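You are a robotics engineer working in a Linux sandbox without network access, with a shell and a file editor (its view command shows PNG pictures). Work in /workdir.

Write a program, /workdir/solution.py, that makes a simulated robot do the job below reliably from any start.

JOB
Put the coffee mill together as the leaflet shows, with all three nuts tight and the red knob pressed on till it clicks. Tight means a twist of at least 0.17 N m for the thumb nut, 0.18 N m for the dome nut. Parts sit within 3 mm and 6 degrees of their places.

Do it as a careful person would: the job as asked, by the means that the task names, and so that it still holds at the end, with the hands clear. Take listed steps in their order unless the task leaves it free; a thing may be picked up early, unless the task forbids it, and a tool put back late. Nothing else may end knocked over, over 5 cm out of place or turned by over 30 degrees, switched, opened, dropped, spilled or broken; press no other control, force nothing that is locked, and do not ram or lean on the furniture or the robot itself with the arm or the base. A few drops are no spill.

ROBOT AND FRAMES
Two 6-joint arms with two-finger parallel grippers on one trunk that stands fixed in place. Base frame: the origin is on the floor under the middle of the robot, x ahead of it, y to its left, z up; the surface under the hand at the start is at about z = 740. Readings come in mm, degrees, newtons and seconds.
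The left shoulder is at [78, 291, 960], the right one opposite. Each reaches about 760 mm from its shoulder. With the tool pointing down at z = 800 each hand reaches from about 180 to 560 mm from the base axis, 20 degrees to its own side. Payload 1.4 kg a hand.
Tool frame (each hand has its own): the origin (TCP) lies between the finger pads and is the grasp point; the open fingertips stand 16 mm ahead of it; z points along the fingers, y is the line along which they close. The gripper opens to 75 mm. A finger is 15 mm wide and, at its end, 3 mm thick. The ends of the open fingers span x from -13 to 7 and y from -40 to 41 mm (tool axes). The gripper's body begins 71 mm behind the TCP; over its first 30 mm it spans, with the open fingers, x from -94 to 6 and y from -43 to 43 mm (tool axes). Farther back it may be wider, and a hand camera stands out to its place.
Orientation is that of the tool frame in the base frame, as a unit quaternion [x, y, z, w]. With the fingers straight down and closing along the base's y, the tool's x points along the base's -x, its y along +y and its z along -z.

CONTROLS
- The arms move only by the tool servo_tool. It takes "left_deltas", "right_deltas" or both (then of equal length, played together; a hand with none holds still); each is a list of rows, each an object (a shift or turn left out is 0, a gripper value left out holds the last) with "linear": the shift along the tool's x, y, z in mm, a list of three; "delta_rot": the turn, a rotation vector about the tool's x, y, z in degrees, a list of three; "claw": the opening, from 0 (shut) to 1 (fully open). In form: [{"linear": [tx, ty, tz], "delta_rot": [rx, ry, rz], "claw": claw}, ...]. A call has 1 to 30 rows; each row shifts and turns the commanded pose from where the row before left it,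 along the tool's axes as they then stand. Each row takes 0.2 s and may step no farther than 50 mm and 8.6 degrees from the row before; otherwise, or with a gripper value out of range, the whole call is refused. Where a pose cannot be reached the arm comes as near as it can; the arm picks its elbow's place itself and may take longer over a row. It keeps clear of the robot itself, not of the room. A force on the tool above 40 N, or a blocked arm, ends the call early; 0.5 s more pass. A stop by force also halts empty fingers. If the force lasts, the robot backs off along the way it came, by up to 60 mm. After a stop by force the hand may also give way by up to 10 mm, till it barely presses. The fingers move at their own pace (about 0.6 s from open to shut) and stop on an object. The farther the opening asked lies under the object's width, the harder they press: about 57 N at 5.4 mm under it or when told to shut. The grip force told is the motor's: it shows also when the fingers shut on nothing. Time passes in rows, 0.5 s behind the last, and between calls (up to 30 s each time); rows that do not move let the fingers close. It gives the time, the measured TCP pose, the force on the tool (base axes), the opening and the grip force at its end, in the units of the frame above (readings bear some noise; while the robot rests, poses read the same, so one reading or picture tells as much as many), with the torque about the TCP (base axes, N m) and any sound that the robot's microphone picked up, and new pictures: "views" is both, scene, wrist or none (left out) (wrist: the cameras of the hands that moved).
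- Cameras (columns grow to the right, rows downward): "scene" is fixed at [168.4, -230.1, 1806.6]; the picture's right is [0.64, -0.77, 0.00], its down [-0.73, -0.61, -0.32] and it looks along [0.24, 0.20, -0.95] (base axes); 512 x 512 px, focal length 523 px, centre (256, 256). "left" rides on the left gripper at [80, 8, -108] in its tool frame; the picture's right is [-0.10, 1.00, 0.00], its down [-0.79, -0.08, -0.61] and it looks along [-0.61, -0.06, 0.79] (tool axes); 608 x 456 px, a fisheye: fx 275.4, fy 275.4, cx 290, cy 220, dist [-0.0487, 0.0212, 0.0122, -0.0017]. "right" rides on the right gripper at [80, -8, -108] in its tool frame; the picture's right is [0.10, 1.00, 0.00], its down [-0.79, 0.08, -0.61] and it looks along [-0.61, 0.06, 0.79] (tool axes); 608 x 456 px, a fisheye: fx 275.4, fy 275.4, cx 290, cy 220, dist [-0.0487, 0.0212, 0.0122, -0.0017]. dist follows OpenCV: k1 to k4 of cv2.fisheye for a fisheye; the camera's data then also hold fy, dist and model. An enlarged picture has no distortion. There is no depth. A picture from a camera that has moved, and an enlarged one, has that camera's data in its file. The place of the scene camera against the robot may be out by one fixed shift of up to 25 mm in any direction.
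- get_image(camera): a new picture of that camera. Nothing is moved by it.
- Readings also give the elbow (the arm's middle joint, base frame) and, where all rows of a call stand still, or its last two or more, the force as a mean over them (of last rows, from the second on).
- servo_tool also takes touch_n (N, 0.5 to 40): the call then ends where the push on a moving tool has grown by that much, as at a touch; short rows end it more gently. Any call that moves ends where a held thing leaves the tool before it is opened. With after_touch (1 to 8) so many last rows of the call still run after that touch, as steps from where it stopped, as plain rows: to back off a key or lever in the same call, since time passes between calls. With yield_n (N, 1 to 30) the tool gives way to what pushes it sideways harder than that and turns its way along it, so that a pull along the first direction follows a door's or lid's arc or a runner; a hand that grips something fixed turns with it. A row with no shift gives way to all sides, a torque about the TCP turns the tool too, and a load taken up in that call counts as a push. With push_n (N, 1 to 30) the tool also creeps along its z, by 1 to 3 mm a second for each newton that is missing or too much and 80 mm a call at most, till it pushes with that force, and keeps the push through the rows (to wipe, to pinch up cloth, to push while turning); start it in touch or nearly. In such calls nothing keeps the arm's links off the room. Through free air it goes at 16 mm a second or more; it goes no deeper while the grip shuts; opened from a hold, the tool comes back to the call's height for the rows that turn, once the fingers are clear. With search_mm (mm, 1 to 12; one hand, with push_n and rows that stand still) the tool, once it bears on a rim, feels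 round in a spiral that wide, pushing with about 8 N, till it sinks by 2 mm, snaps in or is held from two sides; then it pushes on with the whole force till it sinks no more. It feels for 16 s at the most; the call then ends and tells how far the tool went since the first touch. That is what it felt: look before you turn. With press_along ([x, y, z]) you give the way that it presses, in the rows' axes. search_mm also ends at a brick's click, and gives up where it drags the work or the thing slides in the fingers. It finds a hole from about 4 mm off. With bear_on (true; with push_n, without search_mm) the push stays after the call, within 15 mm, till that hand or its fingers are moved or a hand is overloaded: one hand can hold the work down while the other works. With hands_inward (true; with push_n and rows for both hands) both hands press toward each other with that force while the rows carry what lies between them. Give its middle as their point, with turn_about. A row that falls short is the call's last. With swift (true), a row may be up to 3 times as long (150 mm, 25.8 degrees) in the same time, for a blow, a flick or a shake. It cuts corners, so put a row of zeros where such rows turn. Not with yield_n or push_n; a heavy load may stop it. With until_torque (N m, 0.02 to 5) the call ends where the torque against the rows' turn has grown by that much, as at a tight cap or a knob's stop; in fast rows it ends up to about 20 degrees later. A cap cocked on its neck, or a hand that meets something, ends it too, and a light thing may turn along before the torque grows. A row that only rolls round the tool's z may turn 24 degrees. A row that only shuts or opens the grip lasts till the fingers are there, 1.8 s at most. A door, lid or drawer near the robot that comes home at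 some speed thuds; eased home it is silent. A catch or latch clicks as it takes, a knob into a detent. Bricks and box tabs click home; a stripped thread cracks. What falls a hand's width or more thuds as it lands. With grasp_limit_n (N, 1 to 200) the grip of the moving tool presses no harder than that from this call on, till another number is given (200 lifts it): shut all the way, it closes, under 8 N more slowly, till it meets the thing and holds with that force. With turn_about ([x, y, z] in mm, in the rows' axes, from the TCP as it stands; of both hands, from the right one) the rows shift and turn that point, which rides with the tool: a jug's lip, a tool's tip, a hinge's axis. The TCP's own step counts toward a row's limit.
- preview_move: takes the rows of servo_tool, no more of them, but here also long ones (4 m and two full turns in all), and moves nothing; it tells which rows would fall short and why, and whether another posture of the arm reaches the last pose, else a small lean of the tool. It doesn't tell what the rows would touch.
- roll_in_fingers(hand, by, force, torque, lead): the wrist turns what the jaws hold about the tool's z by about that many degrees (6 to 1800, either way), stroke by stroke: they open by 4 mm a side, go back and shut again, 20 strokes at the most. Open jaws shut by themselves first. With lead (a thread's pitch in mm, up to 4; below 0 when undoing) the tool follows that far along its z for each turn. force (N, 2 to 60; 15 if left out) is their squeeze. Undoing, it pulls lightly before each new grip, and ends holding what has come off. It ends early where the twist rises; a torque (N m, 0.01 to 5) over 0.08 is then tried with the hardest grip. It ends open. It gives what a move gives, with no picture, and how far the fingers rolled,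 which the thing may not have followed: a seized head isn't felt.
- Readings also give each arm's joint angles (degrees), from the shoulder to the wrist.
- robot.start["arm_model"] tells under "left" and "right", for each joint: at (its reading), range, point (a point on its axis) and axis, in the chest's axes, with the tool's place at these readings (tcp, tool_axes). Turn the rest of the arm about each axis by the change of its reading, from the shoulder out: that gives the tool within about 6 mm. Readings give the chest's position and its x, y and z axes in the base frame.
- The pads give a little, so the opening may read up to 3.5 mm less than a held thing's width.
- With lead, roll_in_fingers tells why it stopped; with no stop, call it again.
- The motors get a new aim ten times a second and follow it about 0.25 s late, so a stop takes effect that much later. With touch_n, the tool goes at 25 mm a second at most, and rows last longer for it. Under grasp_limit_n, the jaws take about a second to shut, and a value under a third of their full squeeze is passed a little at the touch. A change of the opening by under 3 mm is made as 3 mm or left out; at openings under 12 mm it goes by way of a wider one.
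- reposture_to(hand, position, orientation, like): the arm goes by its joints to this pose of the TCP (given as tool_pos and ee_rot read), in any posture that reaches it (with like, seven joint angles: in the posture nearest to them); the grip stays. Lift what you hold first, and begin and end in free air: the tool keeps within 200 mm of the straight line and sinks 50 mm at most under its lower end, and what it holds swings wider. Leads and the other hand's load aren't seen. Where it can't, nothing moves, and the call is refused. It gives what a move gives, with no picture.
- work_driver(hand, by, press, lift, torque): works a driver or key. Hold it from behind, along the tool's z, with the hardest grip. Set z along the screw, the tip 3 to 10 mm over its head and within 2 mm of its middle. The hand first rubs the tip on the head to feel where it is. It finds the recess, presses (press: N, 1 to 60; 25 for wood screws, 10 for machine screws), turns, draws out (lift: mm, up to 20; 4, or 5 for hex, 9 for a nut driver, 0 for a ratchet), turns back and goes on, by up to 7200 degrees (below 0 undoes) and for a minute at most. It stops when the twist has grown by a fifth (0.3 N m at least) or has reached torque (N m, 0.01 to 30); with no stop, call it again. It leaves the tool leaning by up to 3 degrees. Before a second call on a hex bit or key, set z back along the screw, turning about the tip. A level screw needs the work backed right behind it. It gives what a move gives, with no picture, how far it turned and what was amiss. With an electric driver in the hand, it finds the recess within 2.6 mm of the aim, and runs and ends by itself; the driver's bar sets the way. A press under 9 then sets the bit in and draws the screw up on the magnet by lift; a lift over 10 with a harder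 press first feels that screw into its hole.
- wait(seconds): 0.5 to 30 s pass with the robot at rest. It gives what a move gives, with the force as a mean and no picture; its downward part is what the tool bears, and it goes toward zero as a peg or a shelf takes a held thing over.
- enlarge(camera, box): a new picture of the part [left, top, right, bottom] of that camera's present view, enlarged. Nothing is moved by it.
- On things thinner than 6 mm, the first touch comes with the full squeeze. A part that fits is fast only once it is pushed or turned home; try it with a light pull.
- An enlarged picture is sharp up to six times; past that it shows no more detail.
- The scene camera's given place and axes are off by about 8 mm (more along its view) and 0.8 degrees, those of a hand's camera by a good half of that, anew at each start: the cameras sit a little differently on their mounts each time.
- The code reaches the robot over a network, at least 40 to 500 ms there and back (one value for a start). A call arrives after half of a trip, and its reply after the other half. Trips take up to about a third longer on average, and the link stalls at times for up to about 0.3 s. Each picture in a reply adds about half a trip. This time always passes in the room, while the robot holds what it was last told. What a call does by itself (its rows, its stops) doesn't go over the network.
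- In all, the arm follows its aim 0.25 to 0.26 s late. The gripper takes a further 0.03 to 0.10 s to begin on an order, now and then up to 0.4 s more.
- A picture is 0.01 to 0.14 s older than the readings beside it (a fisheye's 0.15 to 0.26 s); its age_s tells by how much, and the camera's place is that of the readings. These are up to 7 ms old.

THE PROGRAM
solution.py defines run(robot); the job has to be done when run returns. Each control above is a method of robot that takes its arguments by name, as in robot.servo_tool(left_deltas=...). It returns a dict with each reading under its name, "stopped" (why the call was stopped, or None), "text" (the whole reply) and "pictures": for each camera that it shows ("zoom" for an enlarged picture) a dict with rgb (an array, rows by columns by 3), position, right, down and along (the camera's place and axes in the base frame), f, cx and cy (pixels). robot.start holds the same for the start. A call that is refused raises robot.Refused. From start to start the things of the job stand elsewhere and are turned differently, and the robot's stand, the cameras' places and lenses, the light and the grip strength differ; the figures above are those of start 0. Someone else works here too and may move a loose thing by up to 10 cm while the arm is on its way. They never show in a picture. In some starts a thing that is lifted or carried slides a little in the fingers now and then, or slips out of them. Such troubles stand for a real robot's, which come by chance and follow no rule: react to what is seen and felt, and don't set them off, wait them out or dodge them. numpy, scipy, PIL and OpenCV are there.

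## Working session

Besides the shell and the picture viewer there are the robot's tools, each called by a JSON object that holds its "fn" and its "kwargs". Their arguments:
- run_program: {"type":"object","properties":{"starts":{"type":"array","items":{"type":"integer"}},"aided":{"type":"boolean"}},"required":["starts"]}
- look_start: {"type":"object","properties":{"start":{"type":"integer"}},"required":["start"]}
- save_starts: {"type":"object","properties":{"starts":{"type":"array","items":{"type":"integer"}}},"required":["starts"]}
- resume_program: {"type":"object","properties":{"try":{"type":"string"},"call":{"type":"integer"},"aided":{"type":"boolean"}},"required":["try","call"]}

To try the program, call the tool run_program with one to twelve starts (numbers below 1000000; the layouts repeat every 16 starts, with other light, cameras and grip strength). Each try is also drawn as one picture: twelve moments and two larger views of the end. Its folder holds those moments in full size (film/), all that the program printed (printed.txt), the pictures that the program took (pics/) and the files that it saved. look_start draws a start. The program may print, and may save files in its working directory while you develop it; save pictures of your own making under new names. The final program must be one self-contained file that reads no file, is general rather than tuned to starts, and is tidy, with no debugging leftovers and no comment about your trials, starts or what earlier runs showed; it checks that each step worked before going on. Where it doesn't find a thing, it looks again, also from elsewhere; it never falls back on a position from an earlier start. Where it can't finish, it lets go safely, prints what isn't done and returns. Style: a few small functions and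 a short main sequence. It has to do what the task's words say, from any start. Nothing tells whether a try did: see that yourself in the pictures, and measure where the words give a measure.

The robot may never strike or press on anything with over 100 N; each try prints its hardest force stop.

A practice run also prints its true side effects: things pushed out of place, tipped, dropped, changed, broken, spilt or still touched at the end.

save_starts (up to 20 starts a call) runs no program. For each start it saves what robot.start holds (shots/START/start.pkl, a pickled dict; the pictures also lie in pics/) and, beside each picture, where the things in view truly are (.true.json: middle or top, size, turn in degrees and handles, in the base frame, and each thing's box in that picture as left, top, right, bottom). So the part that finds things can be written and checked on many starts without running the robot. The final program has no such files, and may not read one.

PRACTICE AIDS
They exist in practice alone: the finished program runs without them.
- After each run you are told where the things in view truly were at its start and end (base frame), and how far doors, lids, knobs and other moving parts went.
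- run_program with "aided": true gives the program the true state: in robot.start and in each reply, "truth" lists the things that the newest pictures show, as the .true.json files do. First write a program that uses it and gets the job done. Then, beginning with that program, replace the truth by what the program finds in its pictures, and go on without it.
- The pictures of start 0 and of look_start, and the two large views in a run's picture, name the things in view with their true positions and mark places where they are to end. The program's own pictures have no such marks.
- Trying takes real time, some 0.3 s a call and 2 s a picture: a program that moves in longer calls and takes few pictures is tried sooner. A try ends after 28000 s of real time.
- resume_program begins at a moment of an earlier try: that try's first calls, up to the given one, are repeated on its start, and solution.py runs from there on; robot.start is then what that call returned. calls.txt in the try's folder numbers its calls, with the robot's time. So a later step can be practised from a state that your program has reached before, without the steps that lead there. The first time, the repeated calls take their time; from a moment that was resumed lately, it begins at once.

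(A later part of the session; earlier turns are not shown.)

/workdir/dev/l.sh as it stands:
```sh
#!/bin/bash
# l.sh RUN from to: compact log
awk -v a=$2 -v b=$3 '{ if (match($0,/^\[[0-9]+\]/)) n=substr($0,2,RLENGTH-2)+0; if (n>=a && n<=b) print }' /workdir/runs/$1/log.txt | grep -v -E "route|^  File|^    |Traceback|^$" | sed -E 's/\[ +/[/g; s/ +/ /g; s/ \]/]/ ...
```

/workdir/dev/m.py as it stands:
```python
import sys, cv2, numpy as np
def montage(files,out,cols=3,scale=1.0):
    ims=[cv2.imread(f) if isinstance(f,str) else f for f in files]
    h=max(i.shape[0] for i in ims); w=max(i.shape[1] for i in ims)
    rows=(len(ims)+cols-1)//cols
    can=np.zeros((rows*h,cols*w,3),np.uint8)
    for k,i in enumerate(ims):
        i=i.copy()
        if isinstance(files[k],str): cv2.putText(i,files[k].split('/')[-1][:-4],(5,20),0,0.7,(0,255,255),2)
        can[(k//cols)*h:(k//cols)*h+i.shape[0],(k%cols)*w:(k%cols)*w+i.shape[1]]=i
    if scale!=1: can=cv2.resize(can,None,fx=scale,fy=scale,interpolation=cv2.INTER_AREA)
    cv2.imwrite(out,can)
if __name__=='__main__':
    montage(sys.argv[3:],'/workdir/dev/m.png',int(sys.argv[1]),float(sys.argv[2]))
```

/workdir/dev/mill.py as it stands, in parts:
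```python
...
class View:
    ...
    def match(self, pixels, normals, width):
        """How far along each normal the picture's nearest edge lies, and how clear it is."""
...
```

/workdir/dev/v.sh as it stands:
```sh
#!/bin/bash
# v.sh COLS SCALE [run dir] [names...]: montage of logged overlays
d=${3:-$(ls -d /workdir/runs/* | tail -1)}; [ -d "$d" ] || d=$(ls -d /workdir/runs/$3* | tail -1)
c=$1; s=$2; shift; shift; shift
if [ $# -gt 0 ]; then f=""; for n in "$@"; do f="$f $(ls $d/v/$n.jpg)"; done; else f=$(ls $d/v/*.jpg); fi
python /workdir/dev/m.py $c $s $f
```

```bash
cd /workdir/dev; ./v.sh 4 0.75 040_start54 118 122 127 129 137 140 147 149; cp m.png m1.png;  W=150 ./l.sh 040_start60 776 1150 | grep -E "miss|lower|!!|fetch|mounted|square" | cut -c1-110 | head -120
```

```text
[776] miss [-0.1 0.7 17.2 0 0.17 -0.54]
[777] lower 7 [1.83 -3.26 13.4 -0.87 -0.29 -0.22]
[778] lower 7 [2.02 -3.07 13.55 -0.84 -0.38 0.03]
[779] lower 7 [1.75 -2.98 13.59 -0.93 -0.37 0.02]
[780] lower 7 [2.05 -2.4 13.46 -1.15 -0.78 0.05]
[785] miss [-0.32 -0.17 15.5 -0.05 0.69 -4.42]
[786] lower 7 [0.8 -2.28 13.62 -1.11 -0.43 -0.35]
[787] lower 7 [0.9 -2.81 14.25 -0.85 -0.29 0.13]
[788] lower 7 [1.12 -2.7 14.24 -0.84 -0.35 -0.03]
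[789] lower 7 [0.98 -2.52 14.23 -0.8 -0.32 -0.02]
[792] miss [-0.11 0.21 15.74 -0.01 0.58 -3.74]
[793] lower 7 [1.36 -2.67 13.53 -1.2 -0.52 -0.2]
[794] lower 7 [1.33 -2.84 14.29 -0.79 -0.29 0.06]
[795] lower 7 [1.7 -3.64 13.58 -1.51 -0.66 0.04]
[796] lower 7 [1.4 -2.47 14.41 -0.83 -0.37 -0.1]
[796] !! the lid does not go in <assemble mount enter>
[810] fetch lid left 0.0
[824] miss [4.27 -3.13 55.08 -0.13 -0.74 0.65]
[832] miss [0.72 0.2 16.52 -0.3 0.07 -2.58]
[833] lower 7 [0.71 -1.98 12.93 -0.65 0.1 -0.44]
[834] lower 7 [0.75 -2.45 13.33 -0.81 0.08 -0.14]
[835] lower 7 [0.69 -2.72 14.1 -0.82 0.09 -0.11]
[836] lower 7 [0.65 -2.68 13.72 -0.81 0.11 -0.05]
[839] miss [-0.85 -0.03 17.29 0.09 0.45 -3.62]
[840] lower 7 [-0.18 -2.2 13.04 -1.01 0.29 -0.1]
[841] lower 7 [0.01 -2.16 13.77 -0.82 0.23 0.02]
[842] lower 7 [-0.07 -2.21 13.68 -0.77 0.07 -0.07]
[843] lower 7 [-0.58 -3.26 13.51 -0.82 0.2 -0.16]
[847] miss [1.07 -0.13 17.32 0.26 -0.07 -2.42]
[849] miss [-0.02 -0.17 17.78 0.2 0.24 -2.73]
[850] lower 7 [0.11 -3.12 13.89 -1.28 0.22 -0.05]
[851] lower 7 [0.77 -3.3 14.68 -0.94 -0.02 -0.09]
[852] lower 7 [0.66 -3.26 13.68 -1.18 0.01 -0.08]
[853] lower 7 [0.77 -4.16 14.65 -1.2 -0.02 -0.08]
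[853] !! the lid does not go in <assemble mount enter>
[868] fetch lid left 0.0
[883] miss [0.58 -0.44 55.77 0.21 -0.46 -0.35]
[886] miss [0.61 0.63 17.78 0.19 0.09 1.34]
[889] miss [0.12 -0.13 16.46 0.1 0.31 2.44]
[890] lower 7 [0.55 2.13 12.99 0.91 -0.04 -0.04]
[891] lower 7 [0.97 2.27 13.22 0.94 -0.16 -0.04]
[892] lower 7 [0.92 2.37 13.24 1.03 -0.15 0.04]
[893] lower 7 [1.7 2.38 13.38 1.11 -0.4 0.02]
[896] miss [-1.69 -0.05 16.53 0.02 -0 2.15]
[899] miss [0.15 0.03 18.12 0.19 -0.53 2.72]
[900] lower 7 [-0.64 2.46 14.09 0.72 0.28 0.34]
[901] lower 7 [-0.59 2.48 14.14 1.04 0.19 0.05]
[902] lower 7 [-0.44 2.69 14.29 1.11 0.15 0.06]
[903] lower 7 [-0.1 2.01 14.26 1.16 -0.01 0.02]
[909] miss [1.49 -0.18 17.47 0.56 0.18 2.97]
[911] miss [0.14 -0.11 15.85 0.33 0.57 1.69]
[912] lower 7 [1.19 2.6 13.79 0.63 0.29 0.02]
[913] lower 7 [1.17 2.29 12.85 0.88 0.1 -0.23]
[914] lower 7 [1.37 2.47 13.57 0.78 -0.19 -0.08]
[915] lower 7 [-0.05 2.04 12.87 0.85 0.18 0.04]
[915] !! the lid does not go in <assemble mount enter>
[930] fetch lid left 8.0
[952] miss [1 3.95 55.5 0.16 0.04 0.3]
[956] miss [-0.82 -0 18.24 -0.18 0.01 2.17]
[962] miss [0.02 -0.3 16.85 -0.39 0.01 2.75]
[963] lower 7 [0.41 1.42 13.86 0.12 -0.37 0.32]
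[964] lower 7 [0.8 1.96 14.12 0.45 -0.53 0.29]
[965] lower 7 [0.04 1.11 9.3 0.14 -0.33 -0.14]
[966] lower -2 [-0.24 1 0.31 -0.07 -0.03 0.01]
[970] mounted lid #266 0.87 d[-0.2 -0.8 0.1 -0.4 -0.2 0.6] at [301.1 33.8 887.1] lean 0.6 [-0.26 0.24 0.43 -0.
[970] fetch collar right 0.0
[985] miss [0.21 -1.36 44.32 0.22 -0.21 -0]
[990] miss [0.1 -0.04 32.19 -0.42 -0.64 1.83]
[991] lower 24 [-0.24 0.49 21.39 -0.03 -0.27 0.11]
[992] lower 7.39 [-0.38 0.25 6.05 0.15 -0.05 0.29]
[993] lower -2 [-0.28 -0.2 -0.59 0.2 -0.04 0.16]
[997] mounted collar #278 0.86 d[0 -0.2 1.3 0.1 -0.6 1.2] at [300 36.5 901.4] lean 0.4 [-0.34 -0.31 0.71 0.25 
[1000] square square #281 0.86 d[0 0 0 0 0 -0.1] at [301.8 34.5 818.2] lean 0.2
[1000] fetch crank right 0.0
[1013] miss [-5.38 4.12 29.32 -0.33 0.39 1.92]
[1018] miss [4.52 -6.54 21.53 1.71 0.77 0.29]
[1022] miss [-1.57 -0 22.58 -0.14 0.33 1.33]
[1025] miss [0.01 0.26 23.06 -0.46 0.02 1.88]
[1026] lower 13 [0.45 2.02 19.2 1.23 -0.46 0.17]
[1027] lower 13 [0.18 1.8 19.15 0.98 -0.36 0.2]
[1028] lower 13 [0.28 1.99 19 1.15 -0.42 -0]
[1029] lower 13 [-0.21 0.25 18.9 1.02 -0.38 0.02]
[1032] miss [1.13 -0.04 24.03 -0.25 0 1.26]
[1034] miss [-0.38 -0.02 23.82 -0.17 0.38 0.46]
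[1035] lower 13 [0.63 1.74 18.79 1.11 -0.23 0.09]
[1036] lower 13 [0.75 1.47 18.71 1 -0.35 0.14]
[1037] lower 13 [0.88 1.21 19.25 0.97 -0.35 0.06]
[1038] lower 13 [1 1.22 19.1 1.06 -0.38 0.05]
[1042] miss [-0.28 0.02 22.92 -0.13 0.3 1.21]
[1043] lower 13 [1.06 2.1 19.22 1.1 -0.35 -0.27]
[1044] lower 13 [1.07 2.12 19.56 0.91 -0.3 0.07]
[1045] lower 13 [1.09 1.76 19.07 0.88 -0.32 -0.16]
[1046] lower 13 [1.08 1.8 19.07 0.87 -0.33 -0.06]
[1046] !! the crank does not go in <assemble mount_crank enter>
[1063] square square #311 0.51 d[3.5 -0.8 -0 -0 -0 47.7] at [301.8 35.2 818.3] lean 1.2
[1063] fetch crank left 0.0
[1083] miss [-2.29 -0.71 31.55 0.61 0.41 -0.61]
[1092] miss [0.14 -0.49 23.47 0.86 -0.18 0.65]
[1093] lower 13 [0.29 -0.7 11.47 0.06 0.02 0.23]
[1096] lower -2 [-0.67 -0.7 8.53 -0.1 1.39 0.19]
[1097] lower -2 [-0.92 -0.71 9.08 -0.08 1.15 0.2]
[1101] lower -2 [-0.81 0.63 8.54 -0.13 0.78 -0.14]
[1102] lower -2 [-0.91 0.84 8.51 -0.08 0.93 -0.21]
[1106] lower -2 [-0.51 -0.75 8.47 0.21 0.88 0.21]
[1107] lower -2 [-0.76 -0.35 8.71 0.09 0.91 0.21]
[1114] lower -2 [-0.94 0.55 8.35 0.14 0.75 -0.26]
[1115] lower -2 [-1.06 0.88 8.96 0.19 0.78 -0.06]
[1119] lower -2 [-0.23 -0.44 8.27 -0.09 0.58 0.04]
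[1120] lower -2 [-0.22 -0.42 8.21 -0.16 0.82 0.03]
[1126] lower -2 [-0.88 0.75 8.41 0.19 0.35 -0.22]
[1127] lower -2 [-0.88 0.83 8.56 0.21 0.7 -0.12]
[1131] lower -2 [-0.6 -0.59 8.16 0.01 0.89 0.13]
[1132] lower -2 [-0.54 -1.12 8.56 -0.21 0.85 0.23]
[1136] lower -2 [-1.02 1.47 8.29 0.22 0.49 -0.21]
[1137] lower -2 [-1.02 1.45 8.25 0.27 0.74 -0.21]
[1142] lower -2 [-0.28 -0.78 8.29 -0.22 0.89 -0.07]
[1143] lower -2 [-0.39 -1.16 8.95 -0.22 0.63 0]
Held up: the crank does not take the square.
[1143] !! the crank does not take the square <assemble mount_crank>
```

View /workdir/dev/m1.png

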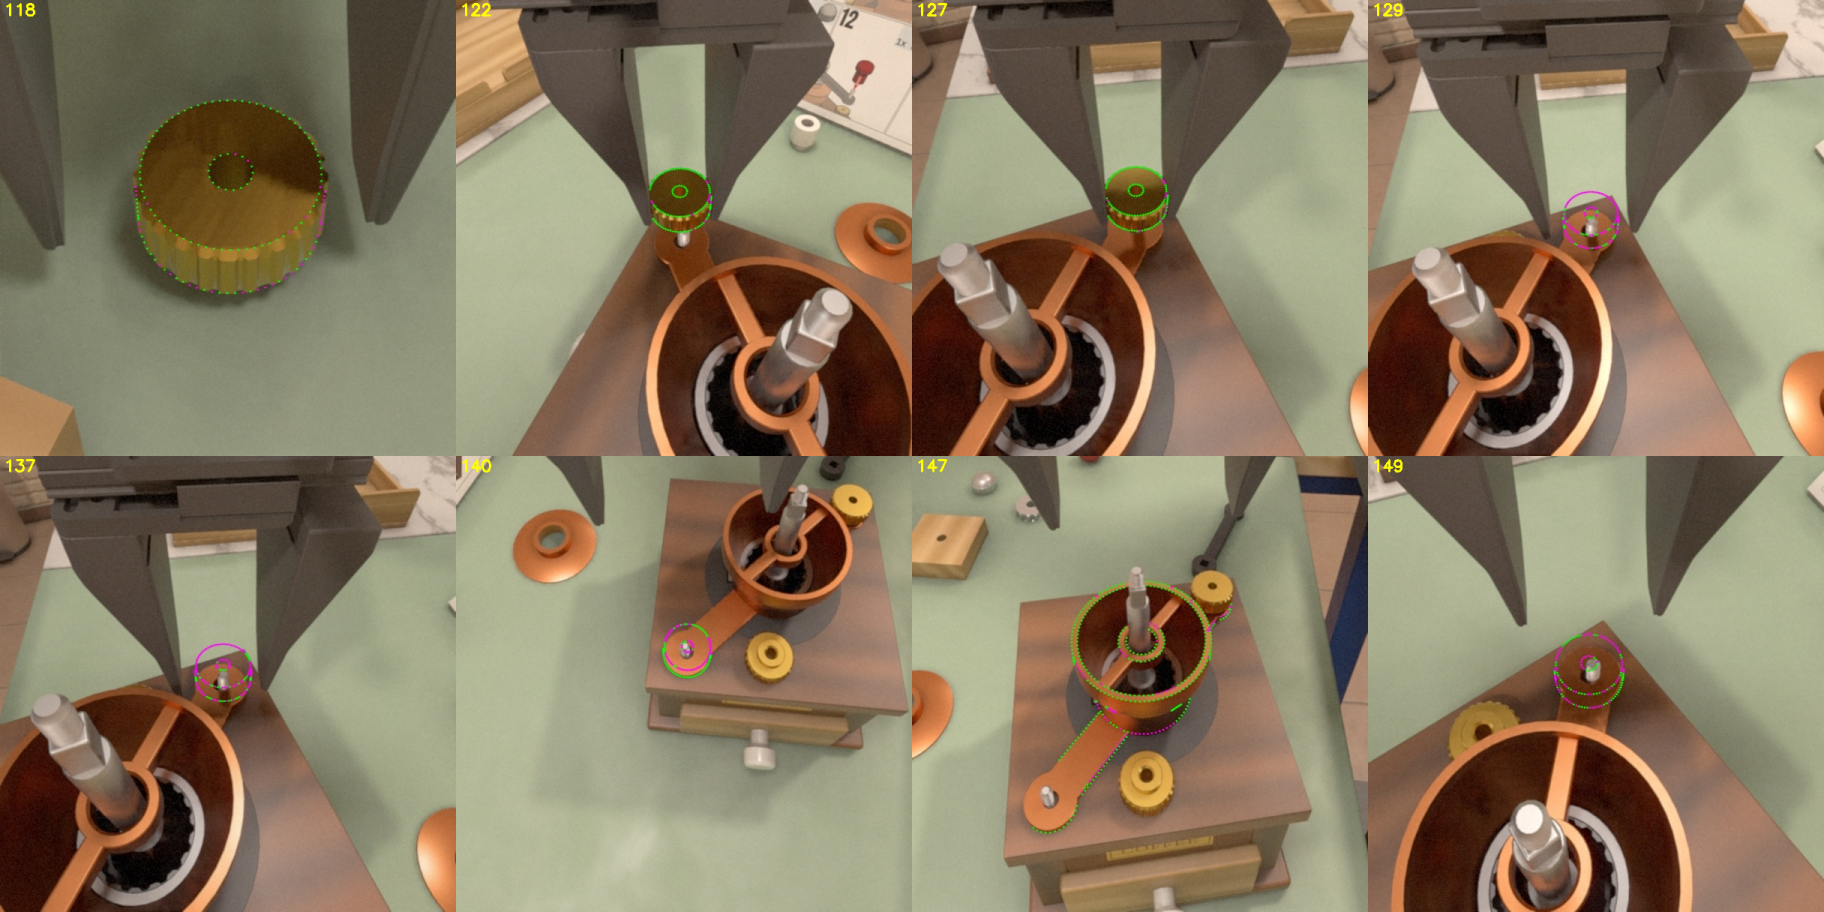

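```bash
cd /workdir/dev; cat > ins.py <<'E'
import re,glob,sys,collections,numpy as np
arr=lambda s: np.array([float(x) for x in s.split()])
ENT={'drawer':[105.6],'spindle':[11],'ring burr':[10],'hopper':[60,12],'bush':[58.5,8.5],'lid':[14],'collar':[31],'crank':[20],'knob':[17.4]}
stat=collections.defaultdict(list); nuts=[]
for run in sorted(g for r in sys.argv[1:] for g in glob.glob(f'/workdir/runs/{r}_start*')):
    kind=None; cur=None; lows=[]; lastmiss=None
    for l in open(run+'/log.txt'):
        m=re.match(r'\[\d+\] fetch (.*) (left|right)',l)
        if m: kind=m[1]; att=collections.Counter()
        m=re.match(r'\[(\d+)\] miss \[(.*)\]',l)
        if m: lastmiss=arr(m[2]); cur=None; lows=[]
        m=re.match(r'\[(\d+)\] lower (\S+) \[(.*)\]',l)
        if m:
            h=float(m[2]); v=arr(m[3]); lows.append(v)
            for e in ENT.get(kind,[]):
                d=16 if kind=='drawer' else 7
                if abs(h-(e-d))<.01:
                    if cur is None: att[e]+=1; cur=[run[-7:],att[e],0,False,lastmiss,v]; stat[(kind,e)].append(cur)
                    cur[2]+=1; cur[3]=v[2]<e-d/2
        m=re.match(r'\[(\d+)\] started \[(.*)\]',l)
        if m: nuts.append([kind,run[-7:],m[1],lastmiss,lows,arr(m[2]),None])
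        m=re.match(r'\[(\d+)\] nut .*found (\S+).*\[([^\]]*)\]$',l.strip())
        if m and nuts and nuts[-1][-1] is None: nuts[-1][-1]=(m[2],arr(m[3])[2])
for k,v in stat.items(): print(k,' '.join(f"{'|' if c[1]==1 else ''}{c[2]-1 if c[3] else 'X'}" for c in v))
np.set_printoptions(precision=1,suppress=True)
for n in sorted(nuts,key=lambda n:(n[0],n[5][2])): print(n[0][:5],n[1][-2:],n[2],'aim',n[3][:3],'low',len(n[4]),n[4][0][:3],n[4][-1][:3],'st',n[5][:3],n[6] and f'{n[6][0]} {n[6][1]:.1f}')
E
python ins.py 038 040 | sed -E 's/\[ +/[/g; s/ +/ /g'
```

```text
('drawer', 105.6) |0 |0 |0 |0 |0 |0 |0 |0 |0 |0 |0 |0 |0 |0 |0 |0 |0 |0 |0 |0 |0 |0 |0 |0
('spindle', 11) |0 |0 |0 |0 |0 |0 |1 |0 |0 |0 |0 |0 |0 |0 |0 |0 |0 |0 |0 |0 |0 |0 |0 |0
('ring burr', 10) |2 |X X X |0 |0 |0 |0 |0 |0 |0 |0 |X X X |0 |0 |X 0 |0 |0 |X 0 |0 |0 |2 |1 |0 |1 |X 0 |0 |0
('hopper', 60) |0 |0 |0 |0 |0 |0 |0 |0 |0 |0 |0 |0 |0 |0 |0 |0 |0 |0 |0 |0 |0 |0 |0 |0
('hopper', 12) |0 |X X 3 |0 |0 |0 |0 |X 0 |0 |0 |2 |0 |0 |X 0 |0 |0 |0 |0 |0 |0 |0 |0 |X 0 |0 |0
('bush', 58.5) |0 |0 |0 |0 |0 |0 |0 |0 |0 |0 |0 |0 |0 |0 |0 |0 |0 |0 |0 |0 |0 |0 |3
('bush', 8.5) |0 |0 |0 |0 |0 |0 |0 |0 |0 |0 |0 |0 |0 |0 |0 |0 |1 |0 |0 |0 |0 |0 |0
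('lid', 14) |X 0 |X X X |0 |0 |0 |3 |0 |X X 0 |0 |0 |X X X |2 |0 |0 |0 |0 |X X X |X X 0 |0 |0 |0 |0 |0 |X X X |X X X |X X X |X X X |2 |0 |0
('collar', 31) |0 |0 |0 |0 |0 |0 |0 |0 |0 |0 |0 |0 |0 |0 |0 |0 |0 |0 |0 |0 |0 |0 |0
('crank', 20) |0 |0 |X X 3 |0 |0 |0 |0 |0 |0 |0 |0 |0 |0 |0 |0 |2 |0 |0 |0 |0 |X X X |0 |0 |0 |0
('knob', 17.4) |0 |0 |0 |0 |0 |1 |0 |0 |0 |0 |0 |0 |0 |0 |X X X |X X X |X X X |X X X |X X X |0 |0 |X X X |X X X |0 |1 |0 |X X X |0 |0 |X X 0 |0
dome 44 920 aim [-0.4 0.3 11. ] low 1 [0.3 0.6 5.8] [0.3 0.6 5.8] st [0.5 -0.7 4.7] 0.89 4.7
dome 34 789 aim [-0. 0.2 11.4] low 1 [-0.5 0.3 6.3] [-0.5 0.3 6.3] st [-2.3 0.9 5. ] 0.91 5.2
dome 33 915 aim [-0.5 -0.1 10.9] low 4 [-0.3 -1.6 8.6] [0.1 -1.3 8.4] st [0.6 0.4 5.3] 0.88 5.1
dome 39 768 aim [0.7 0.3 10.2] low 3 [-0.8 -1.6 8.1] [-0.8 -0.8 7. ] st [0.6 -0.3 5.3] 0.86 4.8
dome 53 837 aim [-0.1 0.5 10.7] low 1 [0.4 -0.1 5.8] [0.4 -0.1 5.8] st [-0.2 -1.1 5.3] 0.74 8.3
dome 49 861 aim [0.7 -0.8 12.1] low 1 [-0.2 0.7 6.4] [-0.2 0.7 6.4] st [-0.4 0. 5.3] 0.92 5.5
dome 32 904 aim [-0.2 -0.5 10.9] low 4 [-2.3 -0.8 8. ] [-2.1 -0.3 7.8] st [-0.8 0.2 5.4] 0.78 6.2
dome 43 947 aim [0.1 -0.1 11.4] low 1 [0.4 0.2 6.1] [0.4 0.2 6.1] st [-0.4 1.7 5.4] 0.91 5.5
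dome 37 828 aim [0.1 -0.1 11.7] low 1 [-0.6 0.4 6.2] [-0.6 0.4 6.2] st [-0.5 0. 5.4] 0.91 6.0
dome 57 903 aim [0.3 0.1 11.4] low 1 [0.3 -0.9 6.3] [0.3 -0.9 6.3] st [-1. -0.5 5.5] 0.92 6.7
dome 60 1276 aim [-0.4 -0.2 11.8] low 1 [0.5 1.7 7. ] [0.5 1.7 7. ] st [1.1 -1.6 5.5] 0.94 5.7
dome 42 794 aim [-0.3 0.7 12.7] low 2 [-0.4 0.8 9.1] [-0.3 0.6 6.4] st [0.1 -1.5 5.7] 0.88 5.0
dome 48 830 aim [0.3 -0.4 11.5] low 2 [0.7 -1.4 8.2] [0.3 0.5 6.5] st [1. -1.1 5.7] 0.91 6.0
dome 58 904 aim [-0.4 -0.8 11.5] low 4 [-2.2 -0. 8.9] [-3.9 0.2 8.5] st [0.2 -1.1 5.7] 0.89 5.2
dome 63 1020 aim [1.8 -0.5 12. ] low 2 [2.5 -1.7 8.4] [1.8 -1.3 7.1] st [0.3 -0.1 5.7] 0.89 6.0
dome 45 777 aim [0.4 0. 12.4] low 1 [-0.1 -1. 6.7] [-0.1 -1. 6.7] st [2.6 -0. 5.8] 0.91 5.4
dome 56 948 aim [-0.2 0.1 11.1] low 1 [-0.1 -0.1 7.1] [-0.1 -0.1 7.1] st [0.4 1.2 5.8] 0.92 5.8
dome 51 1006 aim [-0. -0.1 11.5] low 1 [0.3 0.3 6.6] [0.3 0.3 6.6] st [-0.6 0.5 5.8] 0.93 5.4
dome 40 881 aim [0. -0.7 11.2] low 1 [0.2 -0.3 7. ] [0.2 -0.3 7. ] st [0.7 0.8 5.9] 0.91 5.7
dome 47 871 aim [-0.5 0.2 11. ] low 1 [-0.9 -0.1 6.9] [-0.9 -0.1 6.9] st [2. 1.2 5.9] 0.91 5.2
dome 62 918 aim [-0.8 0.1 12. ] low 2 [-1.4 0. 7.2] [-1.4 -0. 6.9] st [0.7 1. 6.2] 0.90 6.6
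dome 52 814 aim [-0.3 -0.1 11.9] low 1 [-0.3 0.4 6.9] [-0.3 0.4 6.9] st [0.6 0. 6.2] 0.90 5.7
dome 41 856 aim [-0.3 -0. 12.3] low 4 [-0.1 -2.3 9.4] [0.3 -2.3 9.1] st [-0.2 -0.6 7.2] 0.87 5.9
dome 37 816 aim [0.5 -0.1 9.9] low 1 [-1.6 -0.9 7. ] [-1.6 -0.9 7. ] st [-3.6 -1.9 7.3] None
dome 37 789 aim [-0.3 -0.3 11.1] low 4 [-1.6 -3.1 9.2] [-2.7 -1.7 8.4] st [-3. -2.1 8.9] None
thumb 58 515 aim [-0.6 -0.5 13.3] low 1 [1.8 -0.3 4.2] [1.8 -0.3 4.2] st [1.9 -0.6 3.2] 0.88 4.0
thumb 49 512 aim [0.6 0.2 11.9] low 3 [2.6 -0.5 7.9] [1.5 0.1 4.8] st [1. 1. 3.8] 0.91 3.3
thumb 40 395 aim [0.2 0.3 12. ] low 1 [0.6 1.4 4.7] [0.6 1.4 4.7] st [0.6 2.4 3.9] 0.90 5.2
thumb 51 532 aim [0.2 0.7 12.2] low 1 [-0.8 -0.3 4.5] [-0.8 -0.3 4.5] st [1.4 -0.9 3.9] 0.91 4.5
thumb 34 441 aim [-0.2 0.1 12.8] low 1 [-0.2 -0.2 4.1] [-0.2 -0.2 4.1] st [2.5 -1.8 4.1] 0.89 4.7
thumb 32 401 aim [-0.1 -0.6 12.9] low 1 [-0.4 -0.4 4.5] [-0.4 -0.4 4.5] st [1.1 -0.6 4.1] 0.89 5.0
thumb 62 490 aim [-0.3 -0.2 11.7] low 1 [-0.5 -1.1 5.2] [-0.5 -1.1 5.2] st [1.1 1.7 4.2] 0.88 4.1
thumb 48 353 aim [-0.1 0.1 12.6] low 1 [-0.2 -0.2 5.3] [-0.2 -0.2 5.3] st [1.2 -0.3 4.2] 0.95 4.9
thumb 56 399 aim [0.6 0.3 12.9] low 1 [-0.1 0.3 4.3] [-0.1 0.3 4.3] st [0.2 1.8 4.2] 0.91 5.0
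thumb 42 445 aim [-0. -0. 13.] low 1 [-0.3 -0.3 5.2] [-0.3 -0.3 5.2] st [0.9 0.2 4.2] 0.90 5.2
thumb 56 684 aim [0.1 -0.2 13.4] low 1 [0.1 0.3 4.5] [0.1 0.3 4.5] st [1.6 1.2 4.3] 0.90 4.0
thumb 63 643 aim [-0.5 -0. 12. ] low 1 [0.5 -0.4 4.9] [0.5 -0.4 4.9] st [-0.5 1.6 4.3] 0.92 3.9
thumb 47 547 aim [0. -0.4 13. ] low 1 [-0.1 -0.5 4.8] [-0.1 -0.5 4.8] st [-1.2 1.8 4.4] 0.90 4.1
thumb 43 405 aim [-0.1 0.2 12.3] low 3 [1.9 -0.3 9. ] [0.5 0.4 5.3] st [0.8 0.2 4.4] 0.95 4.5
thumb 37 375 aim [-0.1 -0.2 12.1] low 1 [0.9 0.1 4.6] [0.9 0.1 4.6] st [1. 1.4 4.5] 0.87 5.8
thumb 33 591 aim [0.2 0.2 12. ] low 1 [0.1 -0.6 4.8] [0.1 -0.6 4.8] st [0.3 0.6 4.5] 0.94 4.7
thumb 40 616 aim [-0.3 0.1 10.3] low 1 [-0.7 0.3 5.3] [-0.7 0.3 5.3] st [1.4 1.3 4.5] 0.90 4.1
thumb 52 360 aim [-0.1 0. 10.9] low 1 [0. -0.2 5.1] [0. -0.2 5.1] st [-1.8 -1.6 4.6] 0.90 4.6
thumb 57 574 aim [0.3 -0.8 12.6] low 1 [-0.6 -0.1 4.6] [-0.6 -0.1 4.6] st [1.9 -3.6 4.6] 0.92 4.6
thumb 44 451 aim [0.2 0.5 11.6] low 1 [-0.5 -0.8 4.8] [-0.5 -0.8 4.8] st [2.4 0.6 4.7] 0.93 4.4
thumb 52 514 aim [0.1 0.2 12.3] low 1 [-0.3 -0.6 4.8] [-0.3 -0.6 4.8] st [1.9 0.9 4.7] 0.90 4.4
thumb 45 377 aim [-0.3 0.3 12.5] low 1 [0.1 -0. 5.1] [0.1 -0. 5.1] st [1.9 0.6 4.7] 0.92 4.7
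thumb 42 315 aim [0.3 0.2 12.6] low 1 [0.3 -0.2 5.1] [0.3 -0.2 5.1] st [-1.5 1.3 4.8] 0.94 4.6
thumb 34 330 aim [-0.3 -0. 12.4] low 1 [-1.2 -0.6 5.5] [-1.2 -0.6 5.5] st [1.7 1.4 4.8] 0.90 4.8
thumb 39 435 aim [0.1 -0.1 13.2] low 1 [-0. 0.1 6. ] [-0. 0.1 6. ] st [-1. 0.3 4.9] 0.90 5.3
thumb 60 446 aim [-0.2 0.4 10.6] low 1 [-0.4 -0.6 5.6] [-0.4 -0.6 5.6] st [0.6 3.8 4.9] 0.90 4.9
thumb 62 327 aim [-0.1 -0. 13.9] low 1 [0. 1.4 5.8] [0. 1.4 5.8] st [-0.2 1.6 4.9] 0.89 5.4
thumb 47 385 aim [-0.7 0.1 12.3] low 1 [-0.3 0.2 5.6] [-0.3 0.2 5.6] st [0.6 -0.6 4.9] 0.88 5.4
thumb 51 370 aim [0.1 0.1 11.5] low 2 [-2.6 -1.2 9.1] [-1.6 0.4 5.3] st [0.9 -0.3 4.9] 0.91 5.1
thumb 49 360 aim [-0.1 0.3 11.5] low 1 [0.3 -0.1 5.6] [0.3 -0.1 5.6] st [0.4 1.6 4.9] 0.91 5.4
thumb 37 470 aim [0.3 -0. 12.2] low 1 [0.7 -1.4 5.5] [0.7 -1.4 5.5] st [1.8 -0.2 5. ] 0.90 3.5
thumb 39 328 aim [-0.1 -0.1 12.7] low 1 [-0.3 -0.1 5.1] [-0.3 -0.1 5.1] st [-1.1 2.3 5. ] 0.92 4.4
thumb 57 437 aim [0.3 -0.6 11.5] low 1 [-0.3 0. 4.7] [-0.3 0. 4.7] st [1.7 0.1 5. ] 0.89 5.0
thumb 41 414 aim [0.5 -0.2 12.6] low 1 [0.9 -0.5 5.4] [0.9 -0.5 5.4] st [2.5 -0.9 5. ] 0.89 5.1
thumb 32 501 aim [0.5 0. 13.4] low 1 [-0.3 -0.4 5.4] [-0.3 -0.4 5.4] st [1.5 -0.2 5. ] 0.85 5.5
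thumb 54 428 aim [-0. 0.2 11.2] low 1 [0.3 -0.6 5.1] [0.3 -0.6 5.1] st [0.3 1.6 5. ] 0.87 5.3
thumb 53 381 aim [0. -0.1 12.8] low 4 [2.7 0.7 8.8] [1.8 -0.1 8.9] st [1.1 1.7 5. ] 0.90 5.3
thumb 45 503 aim [-0.1 0.6 13.9] low 1 [-0.2 -0.1 5.6] [-0.2 -0.1 5.6] st [0.3 0.5 5.1] 0.87 5.2
thumb 60 542 aim [0. -0.1 12.9] low 1 [-0.9 0.6 5.7] [-0.9 0.6 5.7] st [1. -1.6 5.2] 0.92 5.2
thumb 53 516 aim [0.1 -0.4 12.7] low 1 [-0. -0.4 5.6] [-0. -0.4 5.6] st [1.2 0.8 5.3] 0.94 5.3
thumb 58 356 aim [-0.1 -0.1 12.2] low 3 [1.5 1.9 9.7] [0.5 0.4 6.9] st [-1.5 1.1 5.3] 0.93 4.6
thumb 33 466 aim [0.2 -0.4 13.2] low 4 [3.1 -1.3 9.4] [2.7 -1. 8.9] st [0.5 1.5 5.3] 0.94 5.2
thumb 48 525 aim [0.2 -0.1 13.1] low 1 [0.5 -0.3 6. ] [0.5 -0.3 6. ] st [-0.3 1.8 5.3] 0.96 5.7
thumb 43 609 aim [1.4 2.8 12.5] low 1 [0.1 1.7 6.2] [0.1 1.7 6.2] st [-0.1 -0.3 5.4] 0.87 5.5
thumb 44 551 aim [-0.4 -0. 12.1] low 4 [-3.9 0.4 9.3] [-3.3 0.9 9.3] st [1. -1.3 5.5] 0.87 4.9
thumb 41 522 aim [-0.3 -0.5 11.6] low 1 [-0.5 -1.4 5.6] [-0.5 -1.4 5.6] st [0.9 0.6 5.5] 0.95 4.6
thumb 63 409 aim [-0.9 0.3 12.8] low 1 [0.4 -0.5 6.2] [0.4 -0.5 6.2] st [-0.3 -0.9 5.7] 0.87 5.2
thumb 54 582 aim [0.1 -0.4 12.5] low 4 [1.5 0.9 7.8] [0.6 1.1 7.3] st [1. -2.5 7. ] 0.31 1.9
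thumb 47 542 aim [-0.1 -0.1 12.8] low 4 [2.7 0.5 9.1] [2.6 1.4 9. ] st [0.4 0.7 8.6] None
thumb 33 456 aim [-0.5 -0.1 12.8] low 4 [2.8 0.8 9.7] [2.3 0.7 9.3] st [2.9 0.5 9.4] None
thumb 53 507 aim [0.3 0.1 13.1] low 4 [0.9 -2.8 9.7] [1.1 -2.8 9.1] st [-2.1 1.3 9.5] None
```

```bash
cd /workdir/dev; cat rep.py | head -40; ls ../runs/040_start53/pics | tail -8; cat ../runs/040_start53/pics/$(ls ../runs/040_start53/pics | grep json | tail -1); W=130 ./l.sh 040_start51 1190 1609 | grep -E "base crank|!!|fetch|mounted knob" | sed -E 's/d\[[^]]*\] at \[[^]]*\]//' | awk 'NR%2==0 || /!!|fetch/' | cut -c1-100 | head -50
```

```text
"""rebuilds the views of a run from its pictures"""
from dev import *
import glob,json
def picture(f):
    d=json.load(open(f[:-4]+'.json')); d['rgb']=cv2.imread(f)[:,:,::-1].copy(); return d
def views(run,arms,upto=10**9,since=0):
    run='/workdir/runs/'+run
    calls=[int(l.split()[0]) for l in open(run+'/calls.txt') if l.split()[-1] in('get_image','enlarge')]
    pics=sorted([f for f in glob.glob(run+'/pics/*.png') if not os.path.basename(f).startswith('000')],key=lambda f:int(os.path.basename(f).split('_')[0]))
    J=np.loadtxt(run+'/joints.txt',ndmin=2); calls=calls[len(calls)-len(pics):] if len(calls)>len(pics) else calls
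    out={}; k=0
    for n,f in zip(calls,pics):
        if n>upto: break
        while k<len(J) and J[k,0]<n:
            a=arms[int(J[k,2]<0)]; a.track(J[k,3:9]); a.width=J[k,21]; k+=1
        if n<since: continue
        p=picture(f); a=min(arms,key=lambda a:norm(apply(forward(a.side,a.joints),a.mount[:3,3])-p['position']))
        v=View(p,a.camera(),hand_shape(round(a.width)).placed(a.pose)); v.arm,v.joints,v.flank=a,a.joints,a.flank; out[n]=v
    return out
def show(ims,cols=4,scale=.6):
    import m; m.montage([np.ascontiguousarray(i[::-1,::-1]) for i in ims],'/workdir/dev/m.png',cols,scale)
984_zoom.json
984_zoom.png
988_zoom.json
988_zoom.png
993_zoom.json
993_zoom.png
996_zoom.json
996_zoom.png
{"position": [416.4, -391.7, 938.8], "right": [0.9945, 0.103, 0.0193], "down": [0.1034, -0.9943, -0.0235], "along": [0.0167, 0.0254, -0.9995], "f": 1173.5, "cx": 266.0, "cy": 388.7, "age_s": 0.202}[1204] fetch knob right 0.0
[1219] base crank #343 0.93  lean 0.4 [-0.14 0.14 -0.02 -0.01 -0.02 0.42] 2.572632
[1225] base crank #349 0.85  lean 0.7 [0.61 0.28 -0.36 -0 0.02 0.02] 2.674377077684186
[1241] base crank #355 0.82  lean 0.2 [1.42 -0.34 -0.47 0.01 0.05 -0.59] 2.168915
[1256] base crank #361 0.89  lean 0.3 [1.33 -0.08 -0.45 0.01 0.05 -0.05] 2.420973653
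[1267] !! the knob does not go in <assemble mount_knob enter>
[1284] fetch knob right 8.0
[1303] base crank #378 0.79  lean 0.8 [0.74 -0.08 -0.4 -0 0.04 -0.14] 3.56851985123
[1313] base crank #384 0.76  lean 0.7 [0.81 -0.16 -0.37 -0 0.03 -0.43] 3.4147771970
[1321] base crank #390 0.59  lean 0.3 [0.32 -0.3 -0.21 0 0.02 -1.04] 2.38156501914
[1330] base crank #396 0.82  lean 0.7 [0.94 -0.34 -0.46 -0 0.04 -0.31] 3.8201858674
[1334] !! the knob does not go in <assemble mount_knob enter>
[1351] base crank #403 0.62  lean 0.5 [-0.03 -0.64 -0.11 -0 -0 0.59] 4.408700163095
[1365] base crank #407 0.84  lean 0.3 [1.17 -0.15 -0.47 -0.01 0.05 -0.65] -1.350
[1365] fetch knob right 8.0
[1378] base crank #413 0.86  lean 0.3 [0.28 -0.07 -0.03 0.01 -0 -0.3] -1.65003
[1386] base crank #419 0.84  lean 0.5 [0.29 -0.01 -0.08 0 0 0.02] -1.1983385410047185
[1400] base crank #425 0.89  lean 0.6 [0.4 -0.25 -0.21 0.01 0.01 1.36] 0.88104084
[1406] !! the knob does not go in <assemble mount_knob enter>
[1423] fetch knob right 0.0
[1444] base crank #443 0.78  lean 0.5 [0.33 -0.21 -0.07 -0 0.01 0.06] 1.866340317991
[1449] base crank #449 0.78  lean 0.6 [0.01 -0.11 -0.09 -0 0.01 -0.08] 1.844298272
[1460] base crank #455 0.75  lean 0.8 [0.82 -0.82 -0.54 -0 0.03 0.03] -1.39544573497240
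[1468] base crank #461 0.74  lean 1.0 [1.14 -1.13 -0.9 -0 0.03 0.1] -1.3961094819
[1472] !! the knob does not go in <assemble mount_knob enter>
[1489] base crank #467 0.82  lean 0.1 [1.47 -0.58 -0.6 -0.01 0.06 -1.46] -2.85614
[1489] fetch knob right 0.0
[1503] base crank #472 0.82  lean 0.6 [1.48 -0.31 -0.25 0.01 0.05 0.39] -2.468667489
[1513] base crank #478 0.69  lean 0.6 [0.77 -0.49 -0.22 -0 0.01 1.44] -0.8379315719
[1524] base crank #484 0.70  lean 0.8 [0.34 -0.4 -0.03 -0.01 0.01 0.95] 0.1907169359399
[1528] !! the knob does not go in <assemble mount_knob enter>
[1545] base crank #490 0.70  lean 0.2 [0.42 -0.21 -0.12 -0.01 0.01 0.26] 0.453605
[1545] fetch knob right 0.0
[1559] base crank #495 0.71  lean 0.1 [1.23 -1.34 0.71 0 0.01 0.89] 1.344813080283
[1564] base crank #501 0.73  lean 0.7 [0.92 -0.22 0.15 -0 0 0.07] 1.6385180092740905
[1570] mounted knob #505 0.89  lean 1.0 [-0.02 -1.59 4.02 1.15 -0.58 -0.06]
[1575] mounted knob #508 0.88  lean 1.7 [-1.95 -0.8 2.7 0.34 -1.64 -0.06]
[1578] mounted knob #511 0.85  lean 1.9 [-1.2 -0.57 1.19 0.79 -1.58 -0.06]
[1592] mounted knob #514 0.87  lean 1.4 [-0.59 -0.15 0.34 0.24 -1.04 -0.07]
```

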